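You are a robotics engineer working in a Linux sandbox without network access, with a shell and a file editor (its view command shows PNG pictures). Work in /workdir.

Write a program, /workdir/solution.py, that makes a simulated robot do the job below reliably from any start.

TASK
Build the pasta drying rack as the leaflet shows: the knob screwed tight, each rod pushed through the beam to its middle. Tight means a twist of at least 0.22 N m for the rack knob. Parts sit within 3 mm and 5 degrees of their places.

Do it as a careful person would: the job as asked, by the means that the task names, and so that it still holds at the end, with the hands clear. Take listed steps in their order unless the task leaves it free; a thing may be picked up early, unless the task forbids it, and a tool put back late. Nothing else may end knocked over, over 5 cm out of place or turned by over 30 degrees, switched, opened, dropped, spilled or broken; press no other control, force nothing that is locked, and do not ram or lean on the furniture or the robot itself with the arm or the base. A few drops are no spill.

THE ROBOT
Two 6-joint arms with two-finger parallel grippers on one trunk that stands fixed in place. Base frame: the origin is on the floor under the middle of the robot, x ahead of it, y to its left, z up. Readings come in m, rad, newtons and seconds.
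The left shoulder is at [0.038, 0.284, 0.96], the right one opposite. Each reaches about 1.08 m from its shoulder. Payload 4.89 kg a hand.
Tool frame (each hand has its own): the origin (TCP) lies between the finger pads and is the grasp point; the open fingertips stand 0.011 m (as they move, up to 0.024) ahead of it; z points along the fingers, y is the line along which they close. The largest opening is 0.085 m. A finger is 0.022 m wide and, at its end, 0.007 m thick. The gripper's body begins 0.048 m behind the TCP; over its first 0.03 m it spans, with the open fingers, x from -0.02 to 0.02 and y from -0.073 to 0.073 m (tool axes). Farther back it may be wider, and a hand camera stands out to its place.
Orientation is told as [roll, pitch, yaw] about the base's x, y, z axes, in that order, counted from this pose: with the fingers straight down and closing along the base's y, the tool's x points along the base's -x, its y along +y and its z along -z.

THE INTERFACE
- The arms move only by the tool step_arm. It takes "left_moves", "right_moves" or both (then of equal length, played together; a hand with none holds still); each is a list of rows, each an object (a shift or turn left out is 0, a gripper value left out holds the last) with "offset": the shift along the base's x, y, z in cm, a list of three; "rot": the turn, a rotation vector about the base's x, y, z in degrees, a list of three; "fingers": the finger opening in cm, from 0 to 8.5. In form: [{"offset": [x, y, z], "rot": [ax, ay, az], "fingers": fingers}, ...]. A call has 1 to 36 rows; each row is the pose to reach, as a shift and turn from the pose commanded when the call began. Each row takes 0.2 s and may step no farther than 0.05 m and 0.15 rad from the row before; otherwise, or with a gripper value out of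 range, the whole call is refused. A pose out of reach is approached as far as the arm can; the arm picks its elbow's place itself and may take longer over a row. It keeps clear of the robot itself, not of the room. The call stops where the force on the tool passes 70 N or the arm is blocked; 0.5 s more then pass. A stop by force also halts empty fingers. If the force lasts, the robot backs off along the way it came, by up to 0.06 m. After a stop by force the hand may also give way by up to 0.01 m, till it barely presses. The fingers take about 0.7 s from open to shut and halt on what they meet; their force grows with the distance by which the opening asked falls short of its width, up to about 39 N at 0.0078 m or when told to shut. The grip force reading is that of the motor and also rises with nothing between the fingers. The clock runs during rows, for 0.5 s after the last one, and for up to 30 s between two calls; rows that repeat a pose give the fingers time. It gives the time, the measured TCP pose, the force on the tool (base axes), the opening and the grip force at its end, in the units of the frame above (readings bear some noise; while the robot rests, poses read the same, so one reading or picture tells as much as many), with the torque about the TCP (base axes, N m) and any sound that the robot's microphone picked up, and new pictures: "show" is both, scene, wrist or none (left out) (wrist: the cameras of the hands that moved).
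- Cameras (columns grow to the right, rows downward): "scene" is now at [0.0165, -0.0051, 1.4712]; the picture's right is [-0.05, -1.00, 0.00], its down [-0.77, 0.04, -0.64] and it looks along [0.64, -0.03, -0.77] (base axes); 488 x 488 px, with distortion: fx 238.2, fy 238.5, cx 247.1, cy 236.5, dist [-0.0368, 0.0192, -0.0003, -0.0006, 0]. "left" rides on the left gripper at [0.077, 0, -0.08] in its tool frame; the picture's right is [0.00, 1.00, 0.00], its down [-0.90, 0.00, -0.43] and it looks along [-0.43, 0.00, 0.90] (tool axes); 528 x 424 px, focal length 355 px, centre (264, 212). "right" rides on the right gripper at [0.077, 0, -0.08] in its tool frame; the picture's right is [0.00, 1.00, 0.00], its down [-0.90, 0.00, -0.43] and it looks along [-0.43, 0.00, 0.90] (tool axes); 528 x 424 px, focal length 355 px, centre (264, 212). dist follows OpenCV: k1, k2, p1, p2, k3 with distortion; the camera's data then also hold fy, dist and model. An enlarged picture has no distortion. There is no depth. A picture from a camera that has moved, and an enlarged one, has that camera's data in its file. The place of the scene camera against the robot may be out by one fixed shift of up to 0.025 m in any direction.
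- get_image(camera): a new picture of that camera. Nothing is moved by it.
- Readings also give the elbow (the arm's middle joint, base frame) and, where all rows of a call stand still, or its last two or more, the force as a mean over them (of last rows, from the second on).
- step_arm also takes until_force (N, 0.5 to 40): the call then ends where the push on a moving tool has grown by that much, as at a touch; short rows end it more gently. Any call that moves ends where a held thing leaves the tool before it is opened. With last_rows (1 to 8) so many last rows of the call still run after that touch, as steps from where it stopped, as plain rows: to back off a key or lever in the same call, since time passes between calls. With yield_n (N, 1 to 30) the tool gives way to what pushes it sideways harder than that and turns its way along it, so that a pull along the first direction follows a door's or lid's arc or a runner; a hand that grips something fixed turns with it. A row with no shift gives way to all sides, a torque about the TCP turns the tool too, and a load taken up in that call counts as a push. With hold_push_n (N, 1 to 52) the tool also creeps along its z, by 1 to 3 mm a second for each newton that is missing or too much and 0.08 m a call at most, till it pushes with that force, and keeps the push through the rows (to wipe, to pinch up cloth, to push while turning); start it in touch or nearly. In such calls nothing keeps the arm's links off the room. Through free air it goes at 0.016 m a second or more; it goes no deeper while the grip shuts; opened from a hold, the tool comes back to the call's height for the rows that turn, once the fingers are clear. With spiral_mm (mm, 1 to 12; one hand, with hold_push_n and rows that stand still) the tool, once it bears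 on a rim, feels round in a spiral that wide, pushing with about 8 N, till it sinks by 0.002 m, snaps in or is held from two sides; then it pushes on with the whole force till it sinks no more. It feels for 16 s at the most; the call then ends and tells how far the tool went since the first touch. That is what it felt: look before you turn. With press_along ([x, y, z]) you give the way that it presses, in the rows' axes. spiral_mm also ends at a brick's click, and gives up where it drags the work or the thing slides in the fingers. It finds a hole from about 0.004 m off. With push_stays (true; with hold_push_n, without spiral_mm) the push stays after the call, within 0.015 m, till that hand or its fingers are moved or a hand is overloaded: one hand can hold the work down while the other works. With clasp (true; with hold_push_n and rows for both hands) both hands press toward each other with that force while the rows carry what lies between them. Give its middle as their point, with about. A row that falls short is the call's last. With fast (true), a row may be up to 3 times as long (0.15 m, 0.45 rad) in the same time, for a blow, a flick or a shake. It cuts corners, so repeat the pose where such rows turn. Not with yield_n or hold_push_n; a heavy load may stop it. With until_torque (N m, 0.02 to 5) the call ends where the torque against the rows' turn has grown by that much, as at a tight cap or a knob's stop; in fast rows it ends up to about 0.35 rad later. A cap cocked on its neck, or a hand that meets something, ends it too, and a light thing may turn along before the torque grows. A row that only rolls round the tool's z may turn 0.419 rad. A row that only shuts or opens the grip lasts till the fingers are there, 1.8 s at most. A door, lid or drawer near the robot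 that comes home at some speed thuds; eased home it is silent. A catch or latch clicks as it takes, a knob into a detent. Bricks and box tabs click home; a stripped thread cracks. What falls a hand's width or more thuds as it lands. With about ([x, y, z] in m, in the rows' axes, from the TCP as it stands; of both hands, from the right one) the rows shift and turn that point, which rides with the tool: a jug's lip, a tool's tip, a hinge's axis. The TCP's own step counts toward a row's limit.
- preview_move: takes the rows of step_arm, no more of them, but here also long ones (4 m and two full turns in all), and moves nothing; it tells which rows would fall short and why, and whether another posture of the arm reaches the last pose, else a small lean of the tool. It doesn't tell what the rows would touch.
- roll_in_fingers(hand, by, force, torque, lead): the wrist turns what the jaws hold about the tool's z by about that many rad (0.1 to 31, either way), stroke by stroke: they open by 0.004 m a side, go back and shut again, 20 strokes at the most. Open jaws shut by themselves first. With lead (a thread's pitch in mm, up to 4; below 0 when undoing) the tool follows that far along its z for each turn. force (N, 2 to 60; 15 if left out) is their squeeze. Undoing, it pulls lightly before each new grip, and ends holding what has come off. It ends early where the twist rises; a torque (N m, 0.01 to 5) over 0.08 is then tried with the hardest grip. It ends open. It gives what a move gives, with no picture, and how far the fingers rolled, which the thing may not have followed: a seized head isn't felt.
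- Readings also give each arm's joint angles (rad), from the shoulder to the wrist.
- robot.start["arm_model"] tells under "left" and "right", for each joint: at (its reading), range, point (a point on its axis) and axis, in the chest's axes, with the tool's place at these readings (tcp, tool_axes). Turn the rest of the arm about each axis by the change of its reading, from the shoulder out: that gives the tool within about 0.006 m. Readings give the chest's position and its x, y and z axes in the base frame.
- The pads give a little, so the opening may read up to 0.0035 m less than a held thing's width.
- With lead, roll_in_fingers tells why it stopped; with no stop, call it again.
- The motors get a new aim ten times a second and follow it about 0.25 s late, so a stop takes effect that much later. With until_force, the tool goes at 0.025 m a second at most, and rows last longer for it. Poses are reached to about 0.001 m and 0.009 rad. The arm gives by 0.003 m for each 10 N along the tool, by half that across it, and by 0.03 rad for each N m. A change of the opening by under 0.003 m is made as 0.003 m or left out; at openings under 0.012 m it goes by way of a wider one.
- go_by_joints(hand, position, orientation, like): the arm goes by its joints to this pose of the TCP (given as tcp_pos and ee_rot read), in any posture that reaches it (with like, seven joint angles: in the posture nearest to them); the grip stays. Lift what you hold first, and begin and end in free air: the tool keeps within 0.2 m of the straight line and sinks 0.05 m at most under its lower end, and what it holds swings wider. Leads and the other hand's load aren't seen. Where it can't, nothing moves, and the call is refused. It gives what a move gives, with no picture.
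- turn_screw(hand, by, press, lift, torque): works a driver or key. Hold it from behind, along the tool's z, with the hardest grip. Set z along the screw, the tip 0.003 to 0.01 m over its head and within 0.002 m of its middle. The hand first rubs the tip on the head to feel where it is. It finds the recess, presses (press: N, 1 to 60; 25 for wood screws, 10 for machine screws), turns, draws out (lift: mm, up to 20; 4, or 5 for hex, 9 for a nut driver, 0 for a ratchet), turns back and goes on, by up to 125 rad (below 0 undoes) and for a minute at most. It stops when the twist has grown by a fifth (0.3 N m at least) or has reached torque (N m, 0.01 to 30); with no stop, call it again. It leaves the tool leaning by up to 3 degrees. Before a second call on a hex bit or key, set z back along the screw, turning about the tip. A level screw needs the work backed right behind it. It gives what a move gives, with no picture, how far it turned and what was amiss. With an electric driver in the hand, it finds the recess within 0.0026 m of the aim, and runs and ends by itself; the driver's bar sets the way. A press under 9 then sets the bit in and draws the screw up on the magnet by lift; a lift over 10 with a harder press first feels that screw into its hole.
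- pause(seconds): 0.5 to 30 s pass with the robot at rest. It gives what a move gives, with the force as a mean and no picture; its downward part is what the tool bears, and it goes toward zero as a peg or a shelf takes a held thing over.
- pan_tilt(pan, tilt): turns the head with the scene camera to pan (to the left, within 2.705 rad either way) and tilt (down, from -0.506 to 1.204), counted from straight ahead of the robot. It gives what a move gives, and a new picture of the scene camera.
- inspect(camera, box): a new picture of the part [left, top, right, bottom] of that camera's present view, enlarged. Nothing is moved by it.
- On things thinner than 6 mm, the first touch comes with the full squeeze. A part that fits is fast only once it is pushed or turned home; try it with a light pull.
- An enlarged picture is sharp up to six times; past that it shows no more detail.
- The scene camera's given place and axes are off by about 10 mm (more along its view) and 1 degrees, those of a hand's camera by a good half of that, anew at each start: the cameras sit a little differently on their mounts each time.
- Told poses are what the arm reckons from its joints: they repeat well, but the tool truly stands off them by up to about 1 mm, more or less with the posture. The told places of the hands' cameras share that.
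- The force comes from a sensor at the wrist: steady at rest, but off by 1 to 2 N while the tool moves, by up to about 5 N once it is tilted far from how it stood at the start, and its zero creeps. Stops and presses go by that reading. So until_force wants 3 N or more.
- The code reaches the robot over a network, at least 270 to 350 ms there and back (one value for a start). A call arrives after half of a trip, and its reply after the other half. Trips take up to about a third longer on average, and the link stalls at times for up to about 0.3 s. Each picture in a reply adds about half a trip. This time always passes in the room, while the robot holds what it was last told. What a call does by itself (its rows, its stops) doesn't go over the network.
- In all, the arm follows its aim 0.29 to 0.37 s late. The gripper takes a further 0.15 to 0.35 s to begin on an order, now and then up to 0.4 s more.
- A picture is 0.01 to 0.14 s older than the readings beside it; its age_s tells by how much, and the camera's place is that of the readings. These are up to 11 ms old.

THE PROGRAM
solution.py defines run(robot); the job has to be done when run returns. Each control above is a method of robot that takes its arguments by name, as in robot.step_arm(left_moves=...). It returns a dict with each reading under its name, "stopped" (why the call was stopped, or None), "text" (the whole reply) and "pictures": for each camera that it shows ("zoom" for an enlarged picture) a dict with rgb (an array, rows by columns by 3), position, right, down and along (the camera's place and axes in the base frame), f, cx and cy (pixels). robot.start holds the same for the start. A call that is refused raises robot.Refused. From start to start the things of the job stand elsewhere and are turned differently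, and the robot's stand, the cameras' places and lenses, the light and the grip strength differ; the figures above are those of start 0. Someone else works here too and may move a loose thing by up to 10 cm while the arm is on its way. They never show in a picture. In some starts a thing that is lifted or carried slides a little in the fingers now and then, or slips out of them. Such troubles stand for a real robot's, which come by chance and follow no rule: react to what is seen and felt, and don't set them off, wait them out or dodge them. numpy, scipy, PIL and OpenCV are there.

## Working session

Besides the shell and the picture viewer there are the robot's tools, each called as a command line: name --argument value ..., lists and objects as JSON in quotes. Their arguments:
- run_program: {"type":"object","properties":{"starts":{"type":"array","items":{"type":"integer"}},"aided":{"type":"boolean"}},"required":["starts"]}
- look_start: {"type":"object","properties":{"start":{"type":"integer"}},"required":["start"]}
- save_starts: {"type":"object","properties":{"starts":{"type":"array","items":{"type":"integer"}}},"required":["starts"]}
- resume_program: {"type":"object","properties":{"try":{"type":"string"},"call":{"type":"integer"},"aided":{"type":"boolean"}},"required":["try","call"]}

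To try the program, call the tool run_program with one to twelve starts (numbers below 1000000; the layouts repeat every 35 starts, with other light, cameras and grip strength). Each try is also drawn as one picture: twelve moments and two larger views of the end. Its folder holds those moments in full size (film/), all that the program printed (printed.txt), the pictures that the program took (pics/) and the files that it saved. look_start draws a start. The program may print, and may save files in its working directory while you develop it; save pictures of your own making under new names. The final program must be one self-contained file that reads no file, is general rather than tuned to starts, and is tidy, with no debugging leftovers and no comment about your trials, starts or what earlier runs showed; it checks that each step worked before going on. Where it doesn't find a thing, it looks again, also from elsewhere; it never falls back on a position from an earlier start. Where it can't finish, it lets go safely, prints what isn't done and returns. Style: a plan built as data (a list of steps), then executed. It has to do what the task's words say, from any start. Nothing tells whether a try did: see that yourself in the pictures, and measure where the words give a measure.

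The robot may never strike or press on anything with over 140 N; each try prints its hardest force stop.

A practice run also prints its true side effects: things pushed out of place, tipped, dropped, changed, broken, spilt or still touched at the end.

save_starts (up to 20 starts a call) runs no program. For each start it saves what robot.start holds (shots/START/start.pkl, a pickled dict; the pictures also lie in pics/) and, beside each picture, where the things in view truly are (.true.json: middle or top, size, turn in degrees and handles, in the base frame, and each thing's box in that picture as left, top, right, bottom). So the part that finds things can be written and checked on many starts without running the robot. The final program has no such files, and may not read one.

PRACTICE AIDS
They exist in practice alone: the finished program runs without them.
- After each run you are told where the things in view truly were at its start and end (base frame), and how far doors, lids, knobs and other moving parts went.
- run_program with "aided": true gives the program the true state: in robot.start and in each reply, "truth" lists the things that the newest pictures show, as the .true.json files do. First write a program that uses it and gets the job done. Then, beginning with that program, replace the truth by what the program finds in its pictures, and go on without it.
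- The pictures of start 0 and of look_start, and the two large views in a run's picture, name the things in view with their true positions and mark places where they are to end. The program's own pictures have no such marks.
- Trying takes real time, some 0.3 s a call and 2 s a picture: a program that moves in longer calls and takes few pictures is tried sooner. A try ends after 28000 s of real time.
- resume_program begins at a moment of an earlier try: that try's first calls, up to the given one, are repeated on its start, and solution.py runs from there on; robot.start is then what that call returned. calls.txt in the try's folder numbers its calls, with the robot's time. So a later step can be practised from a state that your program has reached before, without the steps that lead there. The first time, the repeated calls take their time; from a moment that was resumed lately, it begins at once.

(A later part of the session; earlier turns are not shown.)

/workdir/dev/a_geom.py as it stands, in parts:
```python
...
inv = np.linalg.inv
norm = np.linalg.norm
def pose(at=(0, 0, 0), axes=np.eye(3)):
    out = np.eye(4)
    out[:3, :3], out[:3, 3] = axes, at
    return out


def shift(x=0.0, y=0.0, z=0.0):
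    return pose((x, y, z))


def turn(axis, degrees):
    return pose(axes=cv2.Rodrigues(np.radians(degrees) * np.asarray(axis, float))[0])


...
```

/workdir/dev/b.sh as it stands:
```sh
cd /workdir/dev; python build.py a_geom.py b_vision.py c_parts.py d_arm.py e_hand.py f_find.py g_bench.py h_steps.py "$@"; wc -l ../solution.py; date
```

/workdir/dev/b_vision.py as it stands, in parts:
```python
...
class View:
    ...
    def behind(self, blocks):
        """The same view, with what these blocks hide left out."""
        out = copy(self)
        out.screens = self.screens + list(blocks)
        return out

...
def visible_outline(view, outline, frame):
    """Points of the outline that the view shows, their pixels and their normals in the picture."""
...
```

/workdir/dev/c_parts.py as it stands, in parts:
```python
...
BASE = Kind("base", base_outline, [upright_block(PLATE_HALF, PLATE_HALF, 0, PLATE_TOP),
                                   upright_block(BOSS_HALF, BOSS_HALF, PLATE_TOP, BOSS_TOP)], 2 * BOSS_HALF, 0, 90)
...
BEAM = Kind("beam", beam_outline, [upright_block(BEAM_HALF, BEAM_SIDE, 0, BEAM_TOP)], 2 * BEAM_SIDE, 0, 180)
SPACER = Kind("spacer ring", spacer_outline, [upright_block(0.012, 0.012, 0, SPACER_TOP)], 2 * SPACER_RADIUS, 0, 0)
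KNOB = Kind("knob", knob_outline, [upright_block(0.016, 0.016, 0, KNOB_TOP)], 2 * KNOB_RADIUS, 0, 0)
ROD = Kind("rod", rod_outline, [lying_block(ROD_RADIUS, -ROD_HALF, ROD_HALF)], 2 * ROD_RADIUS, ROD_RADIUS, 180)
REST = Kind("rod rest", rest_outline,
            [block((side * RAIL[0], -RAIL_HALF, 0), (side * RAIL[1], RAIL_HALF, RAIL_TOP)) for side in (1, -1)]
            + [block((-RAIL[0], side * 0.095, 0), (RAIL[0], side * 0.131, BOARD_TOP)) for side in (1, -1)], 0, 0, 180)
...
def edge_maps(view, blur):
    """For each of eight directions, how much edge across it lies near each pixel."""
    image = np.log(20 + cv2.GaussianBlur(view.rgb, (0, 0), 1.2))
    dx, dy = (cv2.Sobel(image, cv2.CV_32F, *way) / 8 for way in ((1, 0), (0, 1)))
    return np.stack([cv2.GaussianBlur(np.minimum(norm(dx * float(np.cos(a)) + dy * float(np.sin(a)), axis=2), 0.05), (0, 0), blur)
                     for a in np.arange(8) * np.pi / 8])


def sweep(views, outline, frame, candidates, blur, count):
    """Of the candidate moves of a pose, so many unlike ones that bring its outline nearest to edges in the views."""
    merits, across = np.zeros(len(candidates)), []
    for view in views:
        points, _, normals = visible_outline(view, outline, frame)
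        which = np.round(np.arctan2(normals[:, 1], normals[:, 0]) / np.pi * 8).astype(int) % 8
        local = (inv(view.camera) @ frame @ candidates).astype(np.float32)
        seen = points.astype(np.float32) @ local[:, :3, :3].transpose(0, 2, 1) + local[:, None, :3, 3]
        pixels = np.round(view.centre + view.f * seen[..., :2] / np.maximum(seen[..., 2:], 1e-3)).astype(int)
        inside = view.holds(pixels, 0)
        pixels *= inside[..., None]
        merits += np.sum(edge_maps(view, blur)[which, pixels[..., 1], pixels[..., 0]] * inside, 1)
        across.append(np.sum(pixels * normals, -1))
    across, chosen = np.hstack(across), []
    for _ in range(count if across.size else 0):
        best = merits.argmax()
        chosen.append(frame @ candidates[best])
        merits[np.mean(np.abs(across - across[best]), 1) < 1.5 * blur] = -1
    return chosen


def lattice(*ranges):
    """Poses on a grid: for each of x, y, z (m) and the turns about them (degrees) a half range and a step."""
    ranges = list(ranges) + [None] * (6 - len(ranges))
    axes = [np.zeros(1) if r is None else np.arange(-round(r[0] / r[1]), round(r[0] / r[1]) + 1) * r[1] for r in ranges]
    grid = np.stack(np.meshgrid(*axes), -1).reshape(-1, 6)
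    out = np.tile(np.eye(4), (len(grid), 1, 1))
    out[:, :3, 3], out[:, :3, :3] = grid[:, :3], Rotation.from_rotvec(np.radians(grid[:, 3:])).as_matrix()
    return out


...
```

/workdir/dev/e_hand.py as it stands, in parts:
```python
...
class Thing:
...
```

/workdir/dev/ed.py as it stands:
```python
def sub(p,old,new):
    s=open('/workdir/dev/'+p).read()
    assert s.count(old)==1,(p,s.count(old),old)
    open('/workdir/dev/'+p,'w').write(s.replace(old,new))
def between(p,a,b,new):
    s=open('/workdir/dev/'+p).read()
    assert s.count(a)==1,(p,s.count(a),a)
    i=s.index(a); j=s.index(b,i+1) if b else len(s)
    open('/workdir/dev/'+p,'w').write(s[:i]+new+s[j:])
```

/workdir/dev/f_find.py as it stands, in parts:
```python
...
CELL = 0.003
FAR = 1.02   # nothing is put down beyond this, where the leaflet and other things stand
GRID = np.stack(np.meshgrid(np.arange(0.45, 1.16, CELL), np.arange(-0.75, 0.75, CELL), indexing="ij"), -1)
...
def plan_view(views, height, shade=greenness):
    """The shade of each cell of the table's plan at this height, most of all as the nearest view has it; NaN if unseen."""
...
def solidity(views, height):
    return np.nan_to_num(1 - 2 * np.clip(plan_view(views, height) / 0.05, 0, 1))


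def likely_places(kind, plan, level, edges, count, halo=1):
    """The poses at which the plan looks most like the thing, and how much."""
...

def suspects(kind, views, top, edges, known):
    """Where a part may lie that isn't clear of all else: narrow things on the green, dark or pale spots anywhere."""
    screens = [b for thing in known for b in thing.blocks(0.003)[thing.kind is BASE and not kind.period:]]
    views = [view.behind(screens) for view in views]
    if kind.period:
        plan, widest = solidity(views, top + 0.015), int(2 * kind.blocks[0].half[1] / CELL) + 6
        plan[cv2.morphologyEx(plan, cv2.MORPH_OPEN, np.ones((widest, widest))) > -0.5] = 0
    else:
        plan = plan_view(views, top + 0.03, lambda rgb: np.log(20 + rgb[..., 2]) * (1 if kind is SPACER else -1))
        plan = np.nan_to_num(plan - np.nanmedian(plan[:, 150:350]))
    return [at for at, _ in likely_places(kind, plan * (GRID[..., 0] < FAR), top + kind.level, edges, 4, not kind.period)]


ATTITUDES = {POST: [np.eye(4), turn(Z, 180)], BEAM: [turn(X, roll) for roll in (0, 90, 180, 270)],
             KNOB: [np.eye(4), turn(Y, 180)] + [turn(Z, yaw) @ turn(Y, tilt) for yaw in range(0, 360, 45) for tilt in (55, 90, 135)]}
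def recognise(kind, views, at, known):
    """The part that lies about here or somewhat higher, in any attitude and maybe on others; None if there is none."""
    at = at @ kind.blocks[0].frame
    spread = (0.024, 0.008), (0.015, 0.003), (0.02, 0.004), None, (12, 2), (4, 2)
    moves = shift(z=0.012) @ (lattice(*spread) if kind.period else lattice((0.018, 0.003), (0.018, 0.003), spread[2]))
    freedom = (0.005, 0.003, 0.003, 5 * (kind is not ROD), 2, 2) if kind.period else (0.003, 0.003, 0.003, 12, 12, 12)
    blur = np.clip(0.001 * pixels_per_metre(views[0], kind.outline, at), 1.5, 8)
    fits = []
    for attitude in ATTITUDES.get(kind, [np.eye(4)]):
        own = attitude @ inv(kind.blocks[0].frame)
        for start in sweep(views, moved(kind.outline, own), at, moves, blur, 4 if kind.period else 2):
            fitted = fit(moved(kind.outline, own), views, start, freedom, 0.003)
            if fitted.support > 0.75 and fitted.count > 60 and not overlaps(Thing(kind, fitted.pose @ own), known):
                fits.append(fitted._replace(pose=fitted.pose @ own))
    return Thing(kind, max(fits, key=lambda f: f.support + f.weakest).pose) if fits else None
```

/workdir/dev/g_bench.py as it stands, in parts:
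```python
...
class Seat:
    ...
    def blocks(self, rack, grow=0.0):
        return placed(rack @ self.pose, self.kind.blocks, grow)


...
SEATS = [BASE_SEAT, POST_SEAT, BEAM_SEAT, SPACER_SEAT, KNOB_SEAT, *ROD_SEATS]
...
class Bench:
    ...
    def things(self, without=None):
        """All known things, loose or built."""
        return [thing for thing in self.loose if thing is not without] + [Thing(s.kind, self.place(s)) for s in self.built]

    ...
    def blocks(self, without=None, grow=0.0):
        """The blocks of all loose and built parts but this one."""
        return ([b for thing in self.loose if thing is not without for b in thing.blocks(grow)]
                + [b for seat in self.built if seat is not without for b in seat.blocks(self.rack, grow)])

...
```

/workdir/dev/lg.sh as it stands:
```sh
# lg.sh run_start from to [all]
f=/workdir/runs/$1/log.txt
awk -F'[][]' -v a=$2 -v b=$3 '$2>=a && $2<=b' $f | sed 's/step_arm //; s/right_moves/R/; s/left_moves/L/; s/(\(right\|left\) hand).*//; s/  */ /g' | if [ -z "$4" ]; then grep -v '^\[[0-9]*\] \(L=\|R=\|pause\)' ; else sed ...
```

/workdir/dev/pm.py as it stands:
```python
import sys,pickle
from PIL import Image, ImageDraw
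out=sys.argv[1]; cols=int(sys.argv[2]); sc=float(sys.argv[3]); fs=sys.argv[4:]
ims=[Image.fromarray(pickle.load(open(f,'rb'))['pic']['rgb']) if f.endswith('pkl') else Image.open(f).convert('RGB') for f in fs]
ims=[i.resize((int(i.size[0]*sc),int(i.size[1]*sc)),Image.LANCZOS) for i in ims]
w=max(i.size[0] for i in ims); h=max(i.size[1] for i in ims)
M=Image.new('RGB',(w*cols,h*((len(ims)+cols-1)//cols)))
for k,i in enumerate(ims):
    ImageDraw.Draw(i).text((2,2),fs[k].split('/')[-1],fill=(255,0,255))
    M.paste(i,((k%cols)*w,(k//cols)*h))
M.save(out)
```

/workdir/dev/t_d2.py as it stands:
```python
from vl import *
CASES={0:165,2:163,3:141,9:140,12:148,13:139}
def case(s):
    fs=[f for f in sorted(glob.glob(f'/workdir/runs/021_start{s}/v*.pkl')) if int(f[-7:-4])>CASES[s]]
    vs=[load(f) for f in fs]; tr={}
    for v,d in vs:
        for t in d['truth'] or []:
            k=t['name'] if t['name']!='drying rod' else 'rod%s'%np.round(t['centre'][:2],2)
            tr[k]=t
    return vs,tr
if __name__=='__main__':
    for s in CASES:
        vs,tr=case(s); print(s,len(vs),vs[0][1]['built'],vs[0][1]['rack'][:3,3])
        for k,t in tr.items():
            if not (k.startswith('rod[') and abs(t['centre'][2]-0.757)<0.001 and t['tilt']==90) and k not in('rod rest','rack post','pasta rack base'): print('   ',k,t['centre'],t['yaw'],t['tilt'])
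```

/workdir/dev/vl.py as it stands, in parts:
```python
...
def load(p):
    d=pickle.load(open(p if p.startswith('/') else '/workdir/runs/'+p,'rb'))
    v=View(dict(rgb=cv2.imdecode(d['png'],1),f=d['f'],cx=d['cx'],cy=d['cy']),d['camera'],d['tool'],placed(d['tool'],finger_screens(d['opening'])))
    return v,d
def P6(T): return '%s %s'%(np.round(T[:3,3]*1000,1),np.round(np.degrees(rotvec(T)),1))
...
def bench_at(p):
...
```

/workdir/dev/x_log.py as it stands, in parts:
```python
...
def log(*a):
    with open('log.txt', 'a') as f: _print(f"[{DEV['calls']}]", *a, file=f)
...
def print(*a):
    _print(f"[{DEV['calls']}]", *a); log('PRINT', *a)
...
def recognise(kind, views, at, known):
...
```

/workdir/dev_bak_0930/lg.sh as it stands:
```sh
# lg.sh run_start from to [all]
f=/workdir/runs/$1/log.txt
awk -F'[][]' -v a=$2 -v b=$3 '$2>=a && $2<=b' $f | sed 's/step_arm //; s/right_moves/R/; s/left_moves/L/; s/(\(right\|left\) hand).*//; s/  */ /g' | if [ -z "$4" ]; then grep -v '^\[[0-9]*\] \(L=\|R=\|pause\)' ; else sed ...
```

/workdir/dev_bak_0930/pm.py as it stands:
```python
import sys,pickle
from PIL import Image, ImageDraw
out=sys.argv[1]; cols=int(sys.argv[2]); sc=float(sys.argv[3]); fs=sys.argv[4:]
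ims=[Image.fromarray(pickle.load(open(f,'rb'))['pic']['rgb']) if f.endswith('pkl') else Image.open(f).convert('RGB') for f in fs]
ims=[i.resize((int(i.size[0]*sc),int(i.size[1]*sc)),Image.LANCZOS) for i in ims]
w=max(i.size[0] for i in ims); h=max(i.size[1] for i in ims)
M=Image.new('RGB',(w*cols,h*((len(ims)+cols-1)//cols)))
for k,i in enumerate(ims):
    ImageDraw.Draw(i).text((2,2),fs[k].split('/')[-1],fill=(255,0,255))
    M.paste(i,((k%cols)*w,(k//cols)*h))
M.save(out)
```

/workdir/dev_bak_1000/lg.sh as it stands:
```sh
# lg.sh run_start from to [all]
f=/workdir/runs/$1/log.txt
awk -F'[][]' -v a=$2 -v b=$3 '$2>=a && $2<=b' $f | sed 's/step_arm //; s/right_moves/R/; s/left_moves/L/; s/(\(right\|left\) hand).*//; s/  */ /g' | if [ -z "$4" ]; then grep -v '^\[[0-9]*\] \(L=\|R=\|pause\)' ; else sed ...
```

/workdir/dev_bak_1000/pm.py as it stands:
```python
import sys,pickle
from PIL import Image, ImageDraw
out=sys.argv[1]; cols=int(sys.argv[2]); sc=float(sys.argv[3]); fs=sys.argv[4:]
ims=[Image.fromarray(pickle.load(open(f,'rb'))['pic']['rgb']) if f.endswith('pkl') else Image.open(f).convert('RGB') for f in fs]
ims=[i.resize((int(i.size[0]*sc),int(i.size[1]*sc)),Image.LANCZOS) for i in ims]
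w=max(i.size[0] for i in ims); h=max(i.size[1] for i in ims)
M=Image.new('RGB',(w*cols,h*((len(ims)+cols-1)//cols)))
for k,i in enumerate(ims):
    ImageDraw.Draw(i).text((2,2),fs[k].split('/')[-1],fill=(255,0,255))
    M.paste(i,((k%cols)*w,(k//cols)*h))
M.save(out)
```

```bash
cd /workdir/dev; W=170 sh lg.sh 025_start12 124 500 | grep -v "STEP\|regard_\|_sight_" | cut -c1-230
```

```text
[125] TRUE spacer ring [0.846, 0.182, 0.744] 80.0 0
[125] TOSS spacer ring from [0.791 0.125 1.046]
[126] PRINT put the spacer ring on the stud: the spacer ring slipped out of the fingers
[134] stock top 0.7394 missing ['spacer ring'] rod rest [ 0.826 -0.37 0.739] 106; rod [ 0.809 -0.375 0.756] 106; rod [ 0.886 -0.352 0.756] 106; rod [ 0.848 -0.364 0.756] 
[139] examine f139_039_examine_spacer at [0.759 0.059 1.008] -15 -> None
[144] examine f144_040_examine_spacer at [0.843 0.179 0.744] 0 -> ('mid', array([0.8437, 0.1802, 0.7432]), 'x', array([1. , 0.02, 0.01]), 'z', array([-0.01, -0.01, 1. ]),
[144] take spacer ring left cost 1.0 opening 0.04 spin mm [0. 0. 0.] deg [ 0. 0. -75.] goal False
[146] fit f146_041_locate_moved S 0.99 W 0.98 92 moved mm [ 0.4 0.6 -0.1] deg [0. 0. 0.] at [0.8441 0.1808 0.7392] 1.1
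[150] TRUE spacer ring [0.846, 0.182, 0.804] 80.0 0
[152] TRUE spacer ring [0.771, 0.11, 1.047] 138.0 0
[154] TRUE spacer ring [0.773, 0.109, 1.041] 138.0 1
[156] TRUE spacer ring [0.748, 0.012, 1.042] 138.0 1
[158] TRUE spacer ring [0.76, 0.06, 1.043] 138.0 1
[160] TRUE spacer ring [0.76, 0.061, 1.031] 138.0 1
[161] TRUE spacer ring [0.76, 0.061, 1.009] 138.0 0
[161] let go spacer ring mm [-0.2 0.5 -0.3] deg [-0.3 -0.1 0.1]
[163] take knob left cost 0.0 opening 0.05 spin mm [0. 0. 0.] deg [0. 0. 0.] goal False
[165] fit f165_059_locate_moved S 0.97 W 0.95 112 moved mm [ 1.6 0.1 -0.6] deg [0. 0. 0.] at [0.6658 0.2628 0.7388] 0.0
[169] TRUE rack knob [0.668, 0.264, 0.813] 4.0 0
[171] TRUE rack knob [0.756, 0.094, 0.789] -46.0 180
[171] TOSS knob from [0.771 0.108 1.072]
[172] PRINT screw the knob on: the knob slipped out of the fingers
[180] stock top 0.7394 missing ['knob'] rod rest [ 0.826 -0.37 0.739] 106; rod [ 0.809 -0.375 0.756] 106; rod [ 0.886 -0.352 0.756] 106; rod [ 0.848 -0.364 0.756] 106; ro
[185] examine f185_072_examine_knob at [0.759 0.059 1.027] -15 -> None
[190] examine f190_073_examine_knob at [0.867 0.096 0.753] 0 -> None
[192] TRUE lemon cake [0.825, -1.024, 0.762] -90.0 0
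[192] TRUE brownie [0.729, -1.024, 0.762] -100.0 0
[192] TRUE jam biscuit [0.921, -1.024, 0.76] -80.0 0
[192] TRUE serving board [0.825, -1.06, 0.746] -90.0 0
[195] examine f195_074_examine_knob at [ 0.882 -0.693 0.753] 0 -> None
[196] TRUE clay plant pot [1.29, -0.56, 0.81] -78.0 0
[196] TRUE lid [1.29, -0.92, 0.828] -102.0 0
[199] examine f199_075_examine_knob at [ 0.999 -0.69 0.753] 0 -> None
[205] examine f205_076_examine_knob at [0.753 0.105 0.753] 0 -> None
[214] stock top 0.7394 missing ['knob'] rod rest [ 0.826 -0.37 0.739] 106; rod [ 0.809 -0.375 0.756] 106; rod [ 0.886 -0.352 0.756] 106; rod [ 0.848 -0.364 0.756] 106; ro
[218] examine f218_077_examine_knob at [ 0.777 -0.075 0.753] 0 -> None
[222] examine f222_078_examine_knob at [ 0.789 -0.06 0.753] 0 -> None
[228] examine f228_079_examine_knob at [0.873 0.024 0.753] 0 -> None
[228] PRINT find the parts: not to be found: knob
[236] stock top 0.7394 missing ['knob'] rod rest [ 0.826 -0.37 0.739] 106; rod [ 0.809 -0.375 0.756] 106; rod [ 0.886 -0.352 0.756] 106; rod [ 0.848 -0.364 0.756] 106; ro
[241] examine f241_080_examine_knob at [0.759 0.059 1.027] -15 -> None
[245] examine f245_081_examine_knob at [ 0.999 -0.687 0.753] 0 -> None
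[249] examine f249_082_examine_knob at [ 0.885 -0.693 0.753] 0 -> None
[254] examine f254_083_examine_knob at [0.867 0.096 0.753] 0 -> None
[259] examine f259_084_examine_knob at [ 0.942 -0.69 0.753] 0 -> None
[269] stock top 0.7394 missing ['knob'] rod rest [ 0.826 -0.37 0.739] 106; rod [ 0.809 -0.375 0.756] 106; rod [ 0.886 -0.352 0.756] 106; rod [ 0.848 -0.364 0.756] 106; ro
[273] examine f273_085_examine_knob at [ 0.78 -0.072 0.753] 0 -> None
[279] examine f279_086_examine_knob at [0.876 0.024 0.753] 0 -> None
[284] examine f284_087_examine_knob at [ 0.792 -0.057 0.753] 0 -> None
[284] PRINT find the parts: not to be found: knob
[291] stock top 0.7394 missing ['knob'] rod rest [ 0.826 -0.37 0.739] 106; rod [ 0.809 -0.375 0.756] 106; rod [ 0.886 -0.352 0.756] 106; rod [ 0.848 -0.364 0.756] 106; ro
[296] examine f296_088_examine_knob at [0.759 0.059 1.027] -15 -> None
[301] examine f301_089_examine_knob at [ 0.888 -0.693 0.753] 0 -> None
[306] examine f306_090_examine_knob at [0.756 0.108 0.753] 0 -> ('mid', array([0.7543, 0.0927, 0.7884]), 'x', array([-1. , 0.03, 0.01]), 'z', array([-0.01, -0.01, -1. ]),
[306] take knob left cost 5.8 opening 0.046 spin mm [0. 0. 0.] deg [ 0. 0. 75.] goal mm [723.5 270. 755.4] deg [ -0. -90. -0.]
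[308] fit f308_091_locate_moved S 0.82 W 0.87 189 moved mm [ 0. -0.6 0.4] deg [ 0. 0. -0.] at [0.7544 0.0934 0.8023] 178.1
[312] TRUE rack knob [0.756, 0.094, 0.849] -46.0 180
[314] TRUE rack knob [0.85, 0.236, 0.946] 14.0 128
[315] TRUE rack knob [0.711, 0.272, 0.807] 89.0 90
[317] TRUE rack knob [0.711, 0.272, 0.767] 89.0 91
[318] TRUE rack knob [0.711, 0.272, 0.757] 89.0 90
[328] stock top 0.7394 missing ['knob'] rod rest [ 0.826 -0.37 0.739] 106; rod [ 0.809 -0.375 0.756] 106; rod [ 0.886 -0.352 0.756] 106; rod [ 0.848 -0.364 0.756] 106; ro
[333] examine f333_096_examine_knob at [0.759 0.059 1.027] -15 -> None
[338] examine f338_097_examine_knob at [0.706 0.268 0.753] 0 -> ('mid', array([0.7097, 0.2695, 0.7566]), 'x', array([-0.01, -0.17, -0.99]), 'z', array([-1. , -0. , 0.01])
[338] take knob left cost 0.2 opening 0.046 spin mm [0. 0. 0.] deg [ 0. 0. 165.] goal mm [710. 270. 739.4] deg [ 0. 0. 60.]
[340] fit f340_098_locate_moved S 0.92 W 0.89 148 moved mm [-0.3 0.4 -1.2] deg [ 0. 0. -0.2] at [0.7236 0.2698 0.7553] -92.4
[344] TRUE rack knob [0.712, 0.271, 0.817] 90.0 90
[346] TRUE rack knob [0.72, 0.274, 0.809] -150.0 6
[347] TRUE rack knob [0.709, 0.271, 0.803] -149.0 0
[349] TRUE rack knob [0.711, 0.271, 0.765] -149.0 0
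[350] TRUE rack knob [0.712, 0.271, 0.754] -149.0 0
[361] stock top 0.7394 missing [] rod rest [ 0.826 -0.37 0.739] 106; rod [ 0.809 -0.375 0.756] 106; rod [ 0.886 -0.352 0.756] 106; rod [ 0.848 -0.364 0.756] 106; rod [ 0.
[361] take knob left cost 0.0 opening 0.05 spin mm [0. 0. 0.] deg [ 0. 0. -60.] goal False
[363] fit f363_103_locate_moved S 0.97 W 0.97 112 moved mm [ 0.1 -0.2 -0.7] deg [0. 0. 0.] at [0.7102 0.27 0.7386] 60.0
[364] TRUE rack knob [0.732, 0.335, 0.753] -156.0 0
[365] TRUE rack knob [0.738, 0.352, 0.753] -155.0 0
[367] PRINT screw the knob on: the fingers missed the knob
[376] stock top 0.7394 missing ['knob'] rod rest [ 0.826 -0.37 0.739] 106; rod [ 0.809 -0.375 0.756] 106; rod [ 0.886 -0.352 0.756] 106; rod [ 0.848 -0.364 0.756] 106; ro
[381] examine f381_104_examine_knob at [0.759 0.059 1.027] -15 -> None
[386] examine f386_105_examine_knob at [0.734 0.349 0.753] 0 -> ('mid', array([0.7361, 0.3501, 0.7523]), 'x', array([ 1. , -0.03, 0. ]), 'z', array([-0., 0., 1.]), 'flat'
[386] take knob left cost 0.0 opening 0.05 spin mm [0. 0. 0.] deg [0. 0. 0.] goal False
[388] fit f388_106_locate_moved S 0.97 W 0.96 113 moved mm [ 0.3 0.3 -0.8] deg [0. 0. 0.] at [0.7365 0.3504 0.7386] -1.8
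[392] TRUE rack knob [0.738, 0.351, 0.814] -155.0 0
[394] TRUE rack knob [0.773, 0.108, 1.056] -168.0 0
[396] TRUE rack knob [0.773, 0.108, 1.052] -168.0 0
[398] TRUE rack knob [0.747, 0.013, 1.052] -168.0 0
[400] TRUE rack knob [0.759, 0.061, 1.052] -168.0 0
[402] TRUE rack knob [0.76, 0.061, 1.04] -168.0 0
[406] TRUE rack knob [0.76, 0.061, 1.033] -168.0 0
[407] roll_in_fingers hand=left by=25 lead=1.0 force=15 torque=0.08 t 1245.1 at [0.7592 0.0591 1.0439] F [-1.5 0.2 0.4] M [-0.03 -0.19 0. ] o 0.0502 0.0 fingers rolled: 1
[407] TRUE rack knob [0.76, 0.06, 1.031] 44.0 0
[408] roll_in_fingers hand=left by=25 lead=1.0 force=15 torque=0.08 t 1315.8 at [0.761 0.0597 1.0421] F [-1.7 -0.1 0.2] M [ 0.01 -0.2 0. ] o 0.0502 0.0 fingers rolled: 15
[408] TRUE rack knob [0.76, 0.06, 1.028] -135.0 0
[409] roll_in_fingers hand=left by=25 lead=1.0 force=15 torque=0.08 t 1365.3 at [0.7604 0.0598 1.0411] F [-2. 0.5 0.1] M [-0.07 -0.24 0.01] o 0.049 0.1 the twist at the w
[409] TRUE rack knob [0.76, 0.06, 1.027] -169.0 0
[423] TRUE rack knob [0.761, 0.06, 1.027] -173.0 0
[425] TRUE rack knob [0.761, 0.06, 1.027] -177.0 0
[427] TRUE rack knob [0.761, 0.06, 1.027] 180.0 0
[429] TRUE rack knob [0.761, 0.06, 1.027] 177.0 0
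[436] fit f436_115_find_beam_beam S 0.90 W 0.84 121 moved mm [ 1.8 -0.4 -1. ] deg [ 0. 0.3 -0.7] at [0.7595 0.0574 0.9731] -45.7
[440] TRUE rack post [0.759, 0.059, 0.885] -136.0 1
[440] TRUE rack beam [0.758, 0.058, 0.99] -46.0 1
[440] TRUE spacer ring [0.758, 0.058, 1.01] 137.0 1
[440] TRUE rack knob [0.758, 0.058, 1.027] 176.0 1
[440] take rod right cost 1.7 opening 0.028 spin mm [0. 0. 0.] deg [ 0. 0. 180.] goal False
[442] TRUE spacer ring [0.759, 0.059, 1.009] 137.0 0
[442] fit f442_116_locate_moved S 1.00 W 1.00 154 moved mm [ 0.8 -1.4 1. ] deg [ 0. 0.1 -0. ] at [ 0.7717 -0.3853 0.7573] 106.4
[446] TRUE drying rod [0.772, -0.385, 0.817] 16.0 90
[448] TRUE drying rod [0.813, -0.24, 0.76] 62.0 83
[448] TRUE drying rod [0.887, -0.351, 0.757] -164.0 90
[448] TRUE drying rod [0.926, -0.34, 0.757] -164.0 90
[448] TOSS rod from [ 0.802 -0.193 1.033]
[449] PRINT push the first inner rod to its middle: the rod slipped out of the fingers
[450] TRUE rack post [0.76, 0.06, 0.884] -136.0 0
[450] TRUE rack beam [0.76, 0.06, 0.99] -46.0 0
[450] TRUE rack knob [0.76, 0.06, 1.027] 176.0 0
[461] stock top 0.7394 missing ['rod'] rod rest [ 0.826 -0.37 0.739] 106; rod [ 0.809 -0.375 0.756] 106; rod [ 0.886 -0.352 0.756] 106; rod [ 0.848 -0.364 0.756] 106; rod
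[464] fit f464_119_find_beam_beam S 1.00 W 1.00 446 moved mm [-1. 1.6 1.2] deg [ 0.6 -0.6 0. ] at [0.7599 0.0593 0.9743] -45.6
[464] rod offset None
[468] examine f468_120_examine_rod at [ 0.808 -0.241 0.756] 152 -> ('mid', array([ 0.8125, -0.2403, 0.7599]), 'x', array([-0.9 , 0.43, -0.13]), 'z', array([-0.11, 0.06, 0
[468] take rod right cost 1.4 opening 0.02 spin mm [0. 0. 0.] deg [ -0. -31.3 177.3] goal mm [ 800. -180. 744.4] deg [ 0. 0. 15.]
[470] fit f470_121_locate_moved S 0.99 W 0.98 153 moved mm [-0.5 -0.2 0.5] deg [-0. 0.1 0. ] at [ 0.8131 -0.2404 0.7604] 154.6
[473] TRUE drying rod [0.846, -0.362, 0.762] -138.0 87
[474] TRUE drying rod [0.813, -0.24, 0.821] 61.0 83
[474] TRUE drying rod [0.846, -0.362, 0.76] -156.0 88
[476] TRUE drying rod [0.801, -0.18, 0.793] 105.0 90
[478] TRUE drying rod [0.8, -0.18, 0.756] 105.0 90
[479] TRUE drying rod [0.8, -0.18, 0.745] 105.0 90
[488] stock top 0.7394 missing [] rod rest [ 0.826 -0.37 0.739] 106; rod [ 0.809 -0.375 0.756] 106; rod [ 0.886 -0.352 0.756] 106; rod [ 0.848 -0.364 0.756] 106; rod [ 0.
[490] fit f490_126_find_beam_beam S 0.88 W 0.84 118 moved mm [ 0.4 -1.3 -1. ] deg [-0. 0.5 -0.1] at [0.7593 0.058 0.9733] -45.7
[494] take rod right cost 5.3 opening 0.02 spin mm [0. 0. 0.] deg [0. 0. 0.] goal False
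[496] fit f496_127_locate_moved S 0.99 W 0.99 154 moved mm [-0.5 0.5 0. ] deg [ 0. 0.1 -0.2] at [ 0.7993 -0.1796 0.7444] 14.8
[500] TRUE drying rod [0.8, -0.18, 0.804] 105.0 90
```

```bash
cd /workdir/dev; export OMP_NUM_THREADS=1 OPENBLAS_NUM_THREADS=1; cat > t_r4.py <<'EOF'
from vl import *
import resource
vs=[load('025_start2/v052.pkl')[0],load('025_start2/v054.pkl')[0]]
t0=time.process_time()
t=recognise(BEAM,vs,pose((0.916,0.239,0.74))@turn(Z,-15),[])
print(t and P6(t.pose),time.process_time()-t0,resource.getrusage(resource.RUSAGE_SELF).ru_maxrss/1e3,'MB')
EOF
python t_r4.py; free -m; cat /sys/fs/cgroup/memory.max
```

```text
[916.4 240.2 739.8] [ -0.1  -0.1 -15.2] 23.706344493 2509.716 MB
               total        used        free      shared  buff/cache   available
Mem:            3984         721        3078          13         417        3263
Swap:              0           0           0cat: /sys/fs/cgroup/memory.max: No such file or directory
```

```bash
cd /workdir/dev; python pm.py ../pics/m.png 2 0.6 ../runs/025_start12/f205*.jpg ../runs/025_start12/f306*.jpg ../runs/025_start12/f190*.jpg ../runs/025_start12/f195*.jpg ../runs/025_start12/f218*.jpg ../runs/025_start12/f468*.jpg
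```

```text
(no output)
```

View /workdir/pics/m.png

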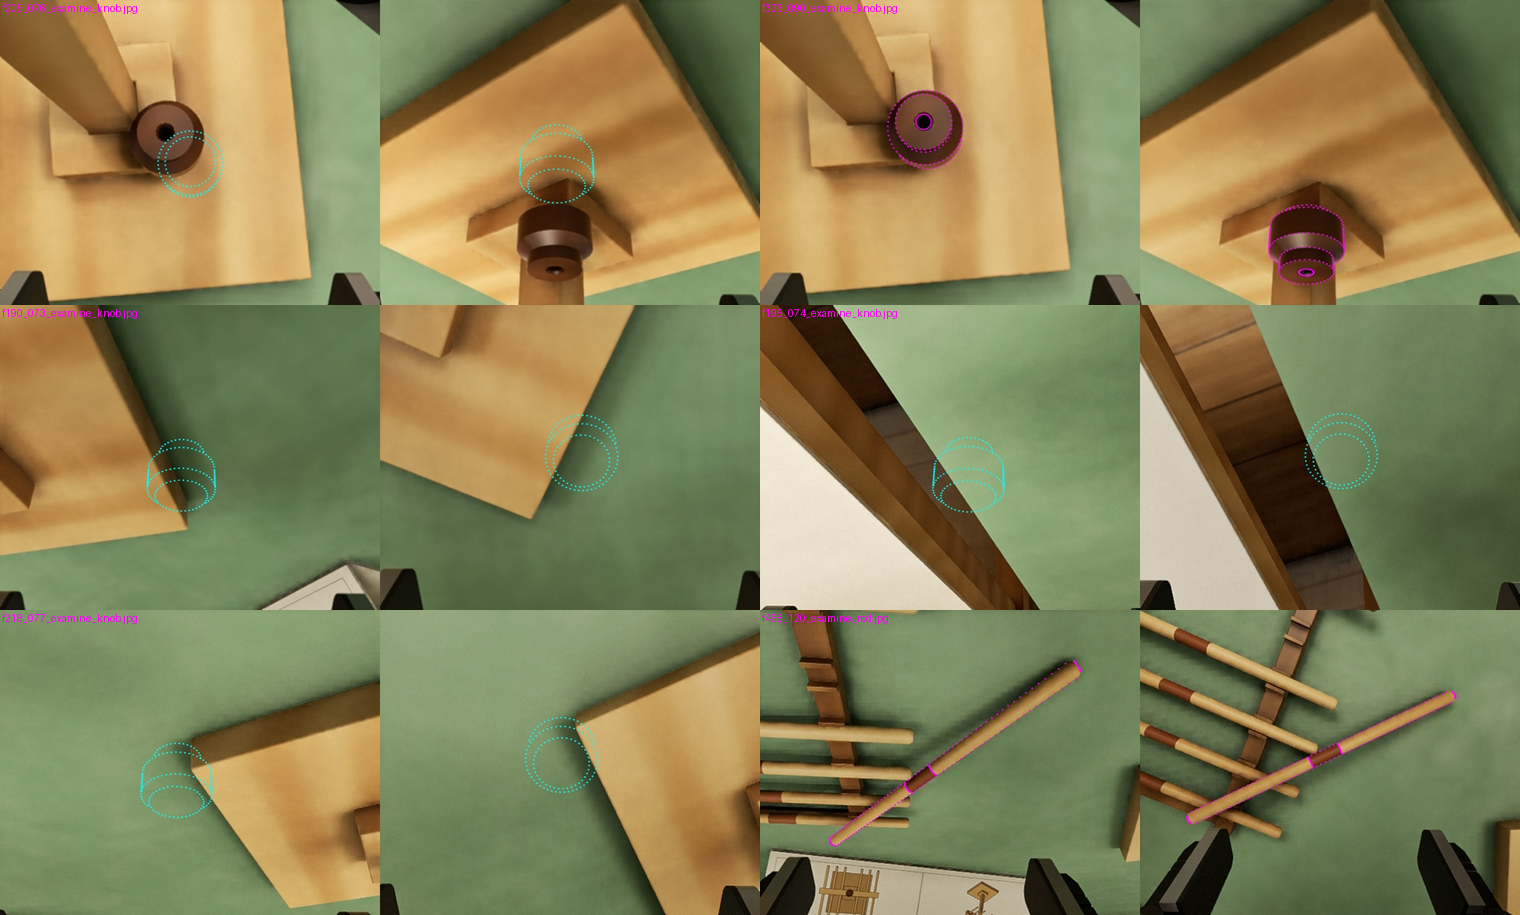

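```bash
cd /workdir/dev; export OMP_NUM_THREADS=1 OPENBLAS_NUM_THREADS=1; cat > /tmp/e5.py <<'EOF'
import sys; sys.path.insert(0,'/workdir/dev')
from ed import *
between('c_parts.py','def sweep(views','def lattice','''def sweep(views, outline, frame, candidates, blur, count, most=400):
    """Of the candidate moves of a pose, so many unlike ones that bring its outline nearest to edges in the views."""
    def pixels(view, points, moves):
        local = (inv(view.camera) @ frame @ moves).astype(np.float32)
        seen = points.astype(np.float32) @ local[:, :3, :3].transpose(0, 2, 1) + local[:, None, :3, 3]
        return np.round(view.centre + view.f * seen[..., :2] / np.maximum(seen[..., 2:], 1e-3)).astype(int)

    merits, samples = np.zeros(len(candidates)), []
    for view in views:
        points, _, normals = (part[::1 + len(part) // most] for part in visible_outline(view, outline, frame))
        which = np.round(np.arctan2(normals[:, 1], normals[:, 0]) / np.pi * 8).astype(int) % 8
        maps = np.pad(edge_maps(view, blur), ((0, 0), (0, 1), (0, 1)))
        for first in range(0, len(candidates), 1000):
            at = np.clip(pixels(view, points, candidates[first:first + 1000]), -1, view.size)
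            merits[first:first + 1000] += maps[which, at[..., 1], at[..., 0]].sum(1)
        samples.append((view, points, normals))
    best = candidates[np.argsort(-merits)[:3000]]
    across, chosen = np.hstack([np.sum(pixels(view, points, best) * normals, -1) for view, points, normals in samples]), []
    while across.size and len(chosen) < count:
        chosen.append(frame @ best[0])
        unlike = np.mean(np.abs(across - across[0]), 1) >= 1.5 * blur
        best, across = best[unlike], across[unlike]
    return chosen


''')
sub('f_find.py','''    spread = (0.024, 0.008), (0.015, 0.003), (0.02, 0.004), None, (12, 2), (4, 2)
    moves = shift(z=0.012) @ (lattice(*spread) if kind.period else lattice((0.018, 0.003), (0.018, 0.003), spread[2]))
''','''    spread = (0.024, 0.008), (0.015, 0.003), (0.024, 0.004), None, (12, 2), (4, 2)
    moves = shift(z=0.02) @ (lattice(*spread) if kind.period else lattice((0.021, 0.003), (0.021, 0.003), spread[2]))
''')
sub('f_find.py','moves, blur, 4 if kind.period else 2)','moves, blur, 4 if kind.period else 2, 120)')
between('f_find.py','def suspects(kind','ATTITUDES =','''def opened(plan, size):
    """The plan without what is narrower than this."""
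    return cv2.morphologyEx(plan, cv2.MORPH_OPEN, cv2.getStructuringElement(cv2.MORPH_ELLIPSE, (int(size / CELL) | 1,) * 2))


def suspects(kind, views, top, edges, known):
    """Where a part may lie that isn't clear of all else: narrow things on the green, dark or pale spots anywhere."""
    views = [view.behind(b for thing in known if kind.period or thing.kind is not BASE for b in thing.blocks(0.003)) for view in views]
    if kind.period:
        plan = solidity(views, top + 0.015)
        plan[opened(plan, 2 * kind.blocks[0].half[1] + 0.02) > -0.5] = 0
    else:
        plan = plan_view(views, top + 0.03, lambda rgb: np.log(20 + rgb[..., 2]) * (1 if kind is SPACER else -1))
        plan = np.nan_to_num(plan, nan=np.nanmedian(plan))
        plan = opened(plan, 0.4 * kind.width) - opened(plan, 2 * kind.width)
    plan *= (GRID[..., 0] < FAR) & (np.abs(GRID[..., 1]) < 0.65)
    return [at for at, _ in likely_places(kind, plan, top + kind.level, edges, 4, not kind.period)]


''')
EOF
python /tmp/e5.py; python t_r4.py
cat > t_d4.py <<'EOF'
from t_d2 import *
NM={'rack beam':BEAM,'spacer ring':SPACER,'rack knob':KNOB}
G_lp=likely_places; OUT=[]
def lp(kind,plan,*a):
    OUT[:]=[plan,list(G_lp(kind,plan,*a))]; return OUT[1]
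import vl; vl.likely_places=lp
imgs=[]
def run(tag,b,views,things):
    for kind,c in things:
        known=[Thing(x.kind,x.pose) for x in b.things() if norm(x.blocks()[0].frame[:2,3]-c[:2])>0.02 or x.kind is not kind]
        suspects(kind,views,b.top,b.edges,known)
        c2=[(at@kind.blocks[0].frame,l) for at,l in OUT[1]]
        print(tag,kind.name,c,' '.join('%s%.2f'%('*%d:'%(1000*norm((m[:3,3]-c)[:2])) if norm((m[:3,3]-c)[:2])<0.05 else '(%.2f %.2f)'%tuple(m[:2,3]),l) for m,l in c2),flush=True)
for s in CASES:
    vs,tr=case(s); d=vs[0][1]
    ck=sorted(glob.glob(f'/workdir/runs/021_start{s}/ck*.pkl'))[-1]
    b=bench_at(ck[len('/workdir/runs/'):]); b.rack,b.built=d['rack'],SEATS[:2]
    b.loose=[t for t in b.loose if t.kind is REST or t.kind is ROD and min(norm(t.pose[:2,3]-u['centre'][:2]) for u in tr.values())<0.01]
    th=[(NM.get(k,ROD),np.array(t['centre'])) for k,t in tr.items() if (k in NM or k.startswith('rod[') and not(abs(t['centre'][2]-0.757)<0.001 and t['tilt']==90)) and t['centre'][2]>0.7]
    for k,t in tr.items():
        if k in NM: b.loose.append(Thing(NM[k],pose((*t['centre'][:2],t['centre'][2]-NM[k].blocks[0].half[2]))@turn(Z,t['yaw'])))
    for nv in (3,7): run((s,nv),b,[v for v,_ in vs[:nv]],th)
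b=bench_at('025_start12/ck172.pkl'); fs=[f for f in sorted(glob.glob('/workdir/runs/025_start12/v*.pkl')) if 172<int(f[-7:-4])<=180 or 205<int(f[-7:-4])<=214]
for nv in (3,7): run(('boss',nv),b,[load(f)[0] for f in fs[:nv]],[(KNOB,np.array([0.756,0.094,0.789]))])
EOF
python t_d4.py
```

```text
[916.4 240.2 739.8] [ -0.1  -0.1 -15.2] 3.862493887 142.632 MB
(0, 3) beam [0.846 0.264 0.755] *2:0.96 (0.94 0.26)0.60 (0.74 0.28)0.40 (0.98 0.24)0.33
(0, 3) spacer ring [0.842 0.214 0.744] *9:0.21 (0.86 0.05)0.18 (0.93 -0.47)0.14 (0.94 -0.50)0.13
(0, 3) rod [ 0.755 -0.041  0.765] (0.84 -0.10)0.80 *4:0.35 (0.67 -0.12)0.17 (0.89 -0.04)0.17
(0, 3) rod [ 0.841 -0.103  0.745] *4:0.80 (0.75 -0.04)0.35 (0.67 -0.12)0.17 (0.89 -0.04)0.17
(0, 3) knob [0.73  0.155 0.773] *2:0.35 *13:0.16 *17:0.14 (0.78 0.02)0.12
(0, 7) beam [0.846 0.264 0.755] *0:0.99 (0.95 0.25)0.59 (0.75 0.27)0.42 (0.97 0.26)0.34
(0, 7) spacer ring [0.842 0.214 0.744] (0.77 -0.06)0.29 *12:0.19 (0.78 -0.04)0.15 (0.99 -0.34)0.15
(0, 7) rod [ 0.755 -0.041  0.765] (0.84 -0.11)0.82 *2:0.33 (0.78 -0.17)0.22 (0.89 -0.05)0.20
(0, 7) rod [ 0.841 -0.103  0.745] *8:0.82 (0.75 -0.04)0.33 (0.78 -0.17)0.22 (0.89 -0.05)0.20
(0, 7) knob [0.73  0.155 0.773] *2:0.35 *16:0.15 *14:0.15 (0.78 0.02)0.13
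(2, 3) beam [0.891 0.32  0.755] *1:0.56 *24:0.40 (0.79 0.38)0.24 (0.96 0.32)0.22
(2, 3) spacer ring [0.86  0.001 0.744] *9:0.22 (0.82 0.12)0.22 (0.90 -0.36)0.18 (0.86 -0.33)0.17
(2, 3) rod [ 0.854 -0.297  0.758] *1:0.56 (0.81 -0.22)0.22 (0.90 -0.37)0.20 (0.89 -0.33)0.12
(2, 3) knob [ 0.803 -0.027  0.753] *5:0.38 (1.00 0.25)0.21 *12:0.19 (0.85 0.13)0.15
(2, 7) beam [0.891 0.32  0.755] *1:0.62 *49:0.33 (0.81 0.37)0.29 (0.98 0.27)0.26
(2, 7) spacer ring [0.86  0.001 0.744] (0.82 0.12)0.19 *11:0.17 (0.86 -0.32)0.17 (0.85 0.16)0.17
(2, 7) rod [ 0.854 -0.297  0.758] *1:0.63 (0.90 -0.37)0.27 (0.81 -0.22)0.19 (0.90 -0.34)0.00
(2, 7) knob [ 0.803 -0.027  0.753] *12:0.26 (1.00 0.26)0.23 *5:0.22 *27:0.16
(3, 3) beam [0.808 0.356 0.755] *5:1.00 (0.72 0.38)0.66 (0.91 0.34)0.42 (0.71 0.40)0.40
(3, 3) spacer ring [0.905 0.303 0.744] *14:0.28 (0.90 -0.30)0.16 (0.75 0.18)0.15 (0.79 0.06)0.13
(3, 3) rod [ 0.782 -0.206  0.745] *5:0.73 (0.88 -0.27)0.49 (0.71 -0.26)0.21 (0.84 -0.15)0.16
(3, 3) rod [ 0.885 -0.278  0.76 ] (0.78 -0.21)0.73 *12:0.49 (0.71 -0.26)0.21 (0.84 -0.15)0.16
(3, 3) knob [0.781 0.148 0.773] *2:0.30 *16:0.18 *14:0.15 (0.79 0.03)0.13
(3, 7) beam [0.808 0.356 0.755] *2:1.00 (0.71 0.38)0.64 (0.91 0.34)0.42 (0.70 0.40)0.42
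(3, 7) spacer ring [0.905 0.303 0.744] *12:0.18 (0.76 0.19)0.15 (0.90 -0.29)0.15 (0.91 -0.30)0.14
(3, 7) rod [ 0.782 -0.206  0.745] *2:0.85 (0.88 -0.27)0.50 (0.71 -0.26)0.26 (0.85 -0.15)0.21
(3, 7) rod [ 0.885 -0.278  0.76 ] (0.78 -0.21)0.85 *8:0.50 (0.71 -0.26)0.26 (0.85 -0.15)0.21
(3, 7) knob [0.781 0.148 0.773] *1:0.29 *14:0.17 *16:0.17 (0.79 0.03)0.15
(9, 3) beam [0.835 0.183 0.755] *2:0.75 (0.95 0.13)0.27 (0.99 0.13)0.17 *22:0.16
(9, 3) spacer ring [0.782 0.114 0.764] *1:0.28 (0.72 -0.25)0.19 (0.72 -0.39)0.17 (0.74 -0.39)0.13
(9, 3) rod [ 0.827 -0.119  0.745] *2:0.72 (0.74 -0.10)0.19 (0.91 -0.13)0.15 (1.14 0.49)0.00
(9, 3) knob [0.805 0.166 0.772] *7:0.28 *25:0.22 *13:0.21 (0.79 0.08)0.16
(9, 7) beam [0.835 0.183 0.755] *2:0.81 (0.93 0.14)0.31 (0.97 0.13)0.23 *18:0.21
(9, 7) spacer ring [0.782 0.114 0.764] *3:0.28 (0.72 -0.25)0.17 (0.71 -0.25)0.15 (0.72 -0.39)0.15
(9, 7) rod [ 0.827 -0.119  0.745] *2:0.94 (0.74 -0.11)0.31 (0.91 -0.13)0.29 (1.10 0.37)0.00
(9, 7) knob [0.805 0.166 0.772] *1:0.25 *19:0.21 (0.79 0.08)0.15 *19:0.12
(12, 3) beam [0.846 0.175 0.753] *3:0.75 *25:0.20 (0.92 0.11)0.19 *17:0.16
(12, 3) spacer ring [0.845 0.174 0.77 ] (0.75 -0.06)0.17 (0.77 -0.04)0.13 (0.89 -0.24)0.12 (0.79 -0.02)0.12
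(12, 3) rod [ 0.71  -0.049  0.762] (0.78 -0.19)0.87 (0.70 -0.17)0.44 *34:0.43 (0.75 -0.01)0.31
(12, 3) rod [ 0.789 -0.185  0.745] *6:0.87 (0.70 -0.17)0.44 (0.68 -0.07)0.43 (0.75 -0.01)0.31
(12, 3) knob [1.023 0.022 0.757] *21:0.26 *25:0.18 *26:0.17 (0.70 -0.04)0.15
(12, 7) beam [0.846 0.175 0.753] *5:0.49 *13:0.39 (0.80 0.14)0.14 (0.77 0.24)0.13
(12, 7) spacer ring [0.845 0.174 0.77 ] (0.76 -0.06)0.22 (0.78 0.06)0.18 (0.77 -0.04)0.14 (0.80 -0.02)0.14
(12, 7) rod [ 0.71  -0.049  0.762] (0.79 -0.19)0.94 (0.70 -0.18)0.51 *22:0.42 (0.75 -0.00)0.26
(12, 7) rod [ 0.789 -0.185  0.745] *4:0.94 (0.70 -0.18)0.51 (0.69 -0.06)0.42 (0.75 -0.00)0.26
(12, 7) knob [1.023 0.022 0.757] *28:0.22 *22:0.16 *41:0.14 (0.71 -0.05)0.12
(13, 3) beam [0.94  0.32  0.753] *11:0.02 (0.76 0.06)0.02 (1.10 0.34)0.01 (1.13 0.52)0.01
(13, 3) rod [ 0.795 -0.16   0.745] (0.77 -0.08)0.62 *3:0.55 (0.68 -0.07)0.35 (0.71 -0.15)0.17
(13, 3) rod [ 0.769 -0.08   0.745] *2:0.62 (0.79 -0.16)0.55 (0.68 -0.07)0.35 (0.71 -0.15)0.17
(13, 3) knob [0.92  0.419 0.753] *8:0.32 *7:0.17 (0.77 -0.08)0.15 (0.72 -0.05)0.14
(13, 3) spacer ring [0.648 0.309 0.744] *0:0.27 (0.85 -0.28)0.15 (1.01 -0.22)0.12 (0.76 -0.05)0.11
(13, 7) beam [0.94  0.32  0.753] *8:0.09 (1.11 0.40)0.07 (1.11 0.41)0.07 (1.12 0.43)0.07
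(13, 7) rod [ 0.795 -0.16   0.745] *5:0.78 (0.77 -0.08)0.76 (0.68 -0.08)0.39 (0.71 -0.15)0.38
(13, 7) rod [ 0.769 -0.08   0.745] (0.80 -0.16)0.78 *4:0.76 (0.68 -0.08)0.39 (0.71 -0.15)0.38
(13, 7) knob [0.92  0.419 0.753] *5:0.32 (0.77 -0.08)0.20 *20:0.14 (0.78 0.02)0.12
(13, 7) spacer ring [0.648 0.309 0.744] *0:0.21 (0.84 -0.28)0.13 (0.87 -0.42)0.11 (0.86 -0.28)0.11
('boss', 3) knob [0.756 0.094 0.789] *2:0.28 *15:0.13 *33:0.12 (0.87 0.10)0.10
('boss', 7) knob [0.756 0.094 0.789] *2:0.24 *16:0.18 *36:0.12 (0.78 -0.07)0.09
```

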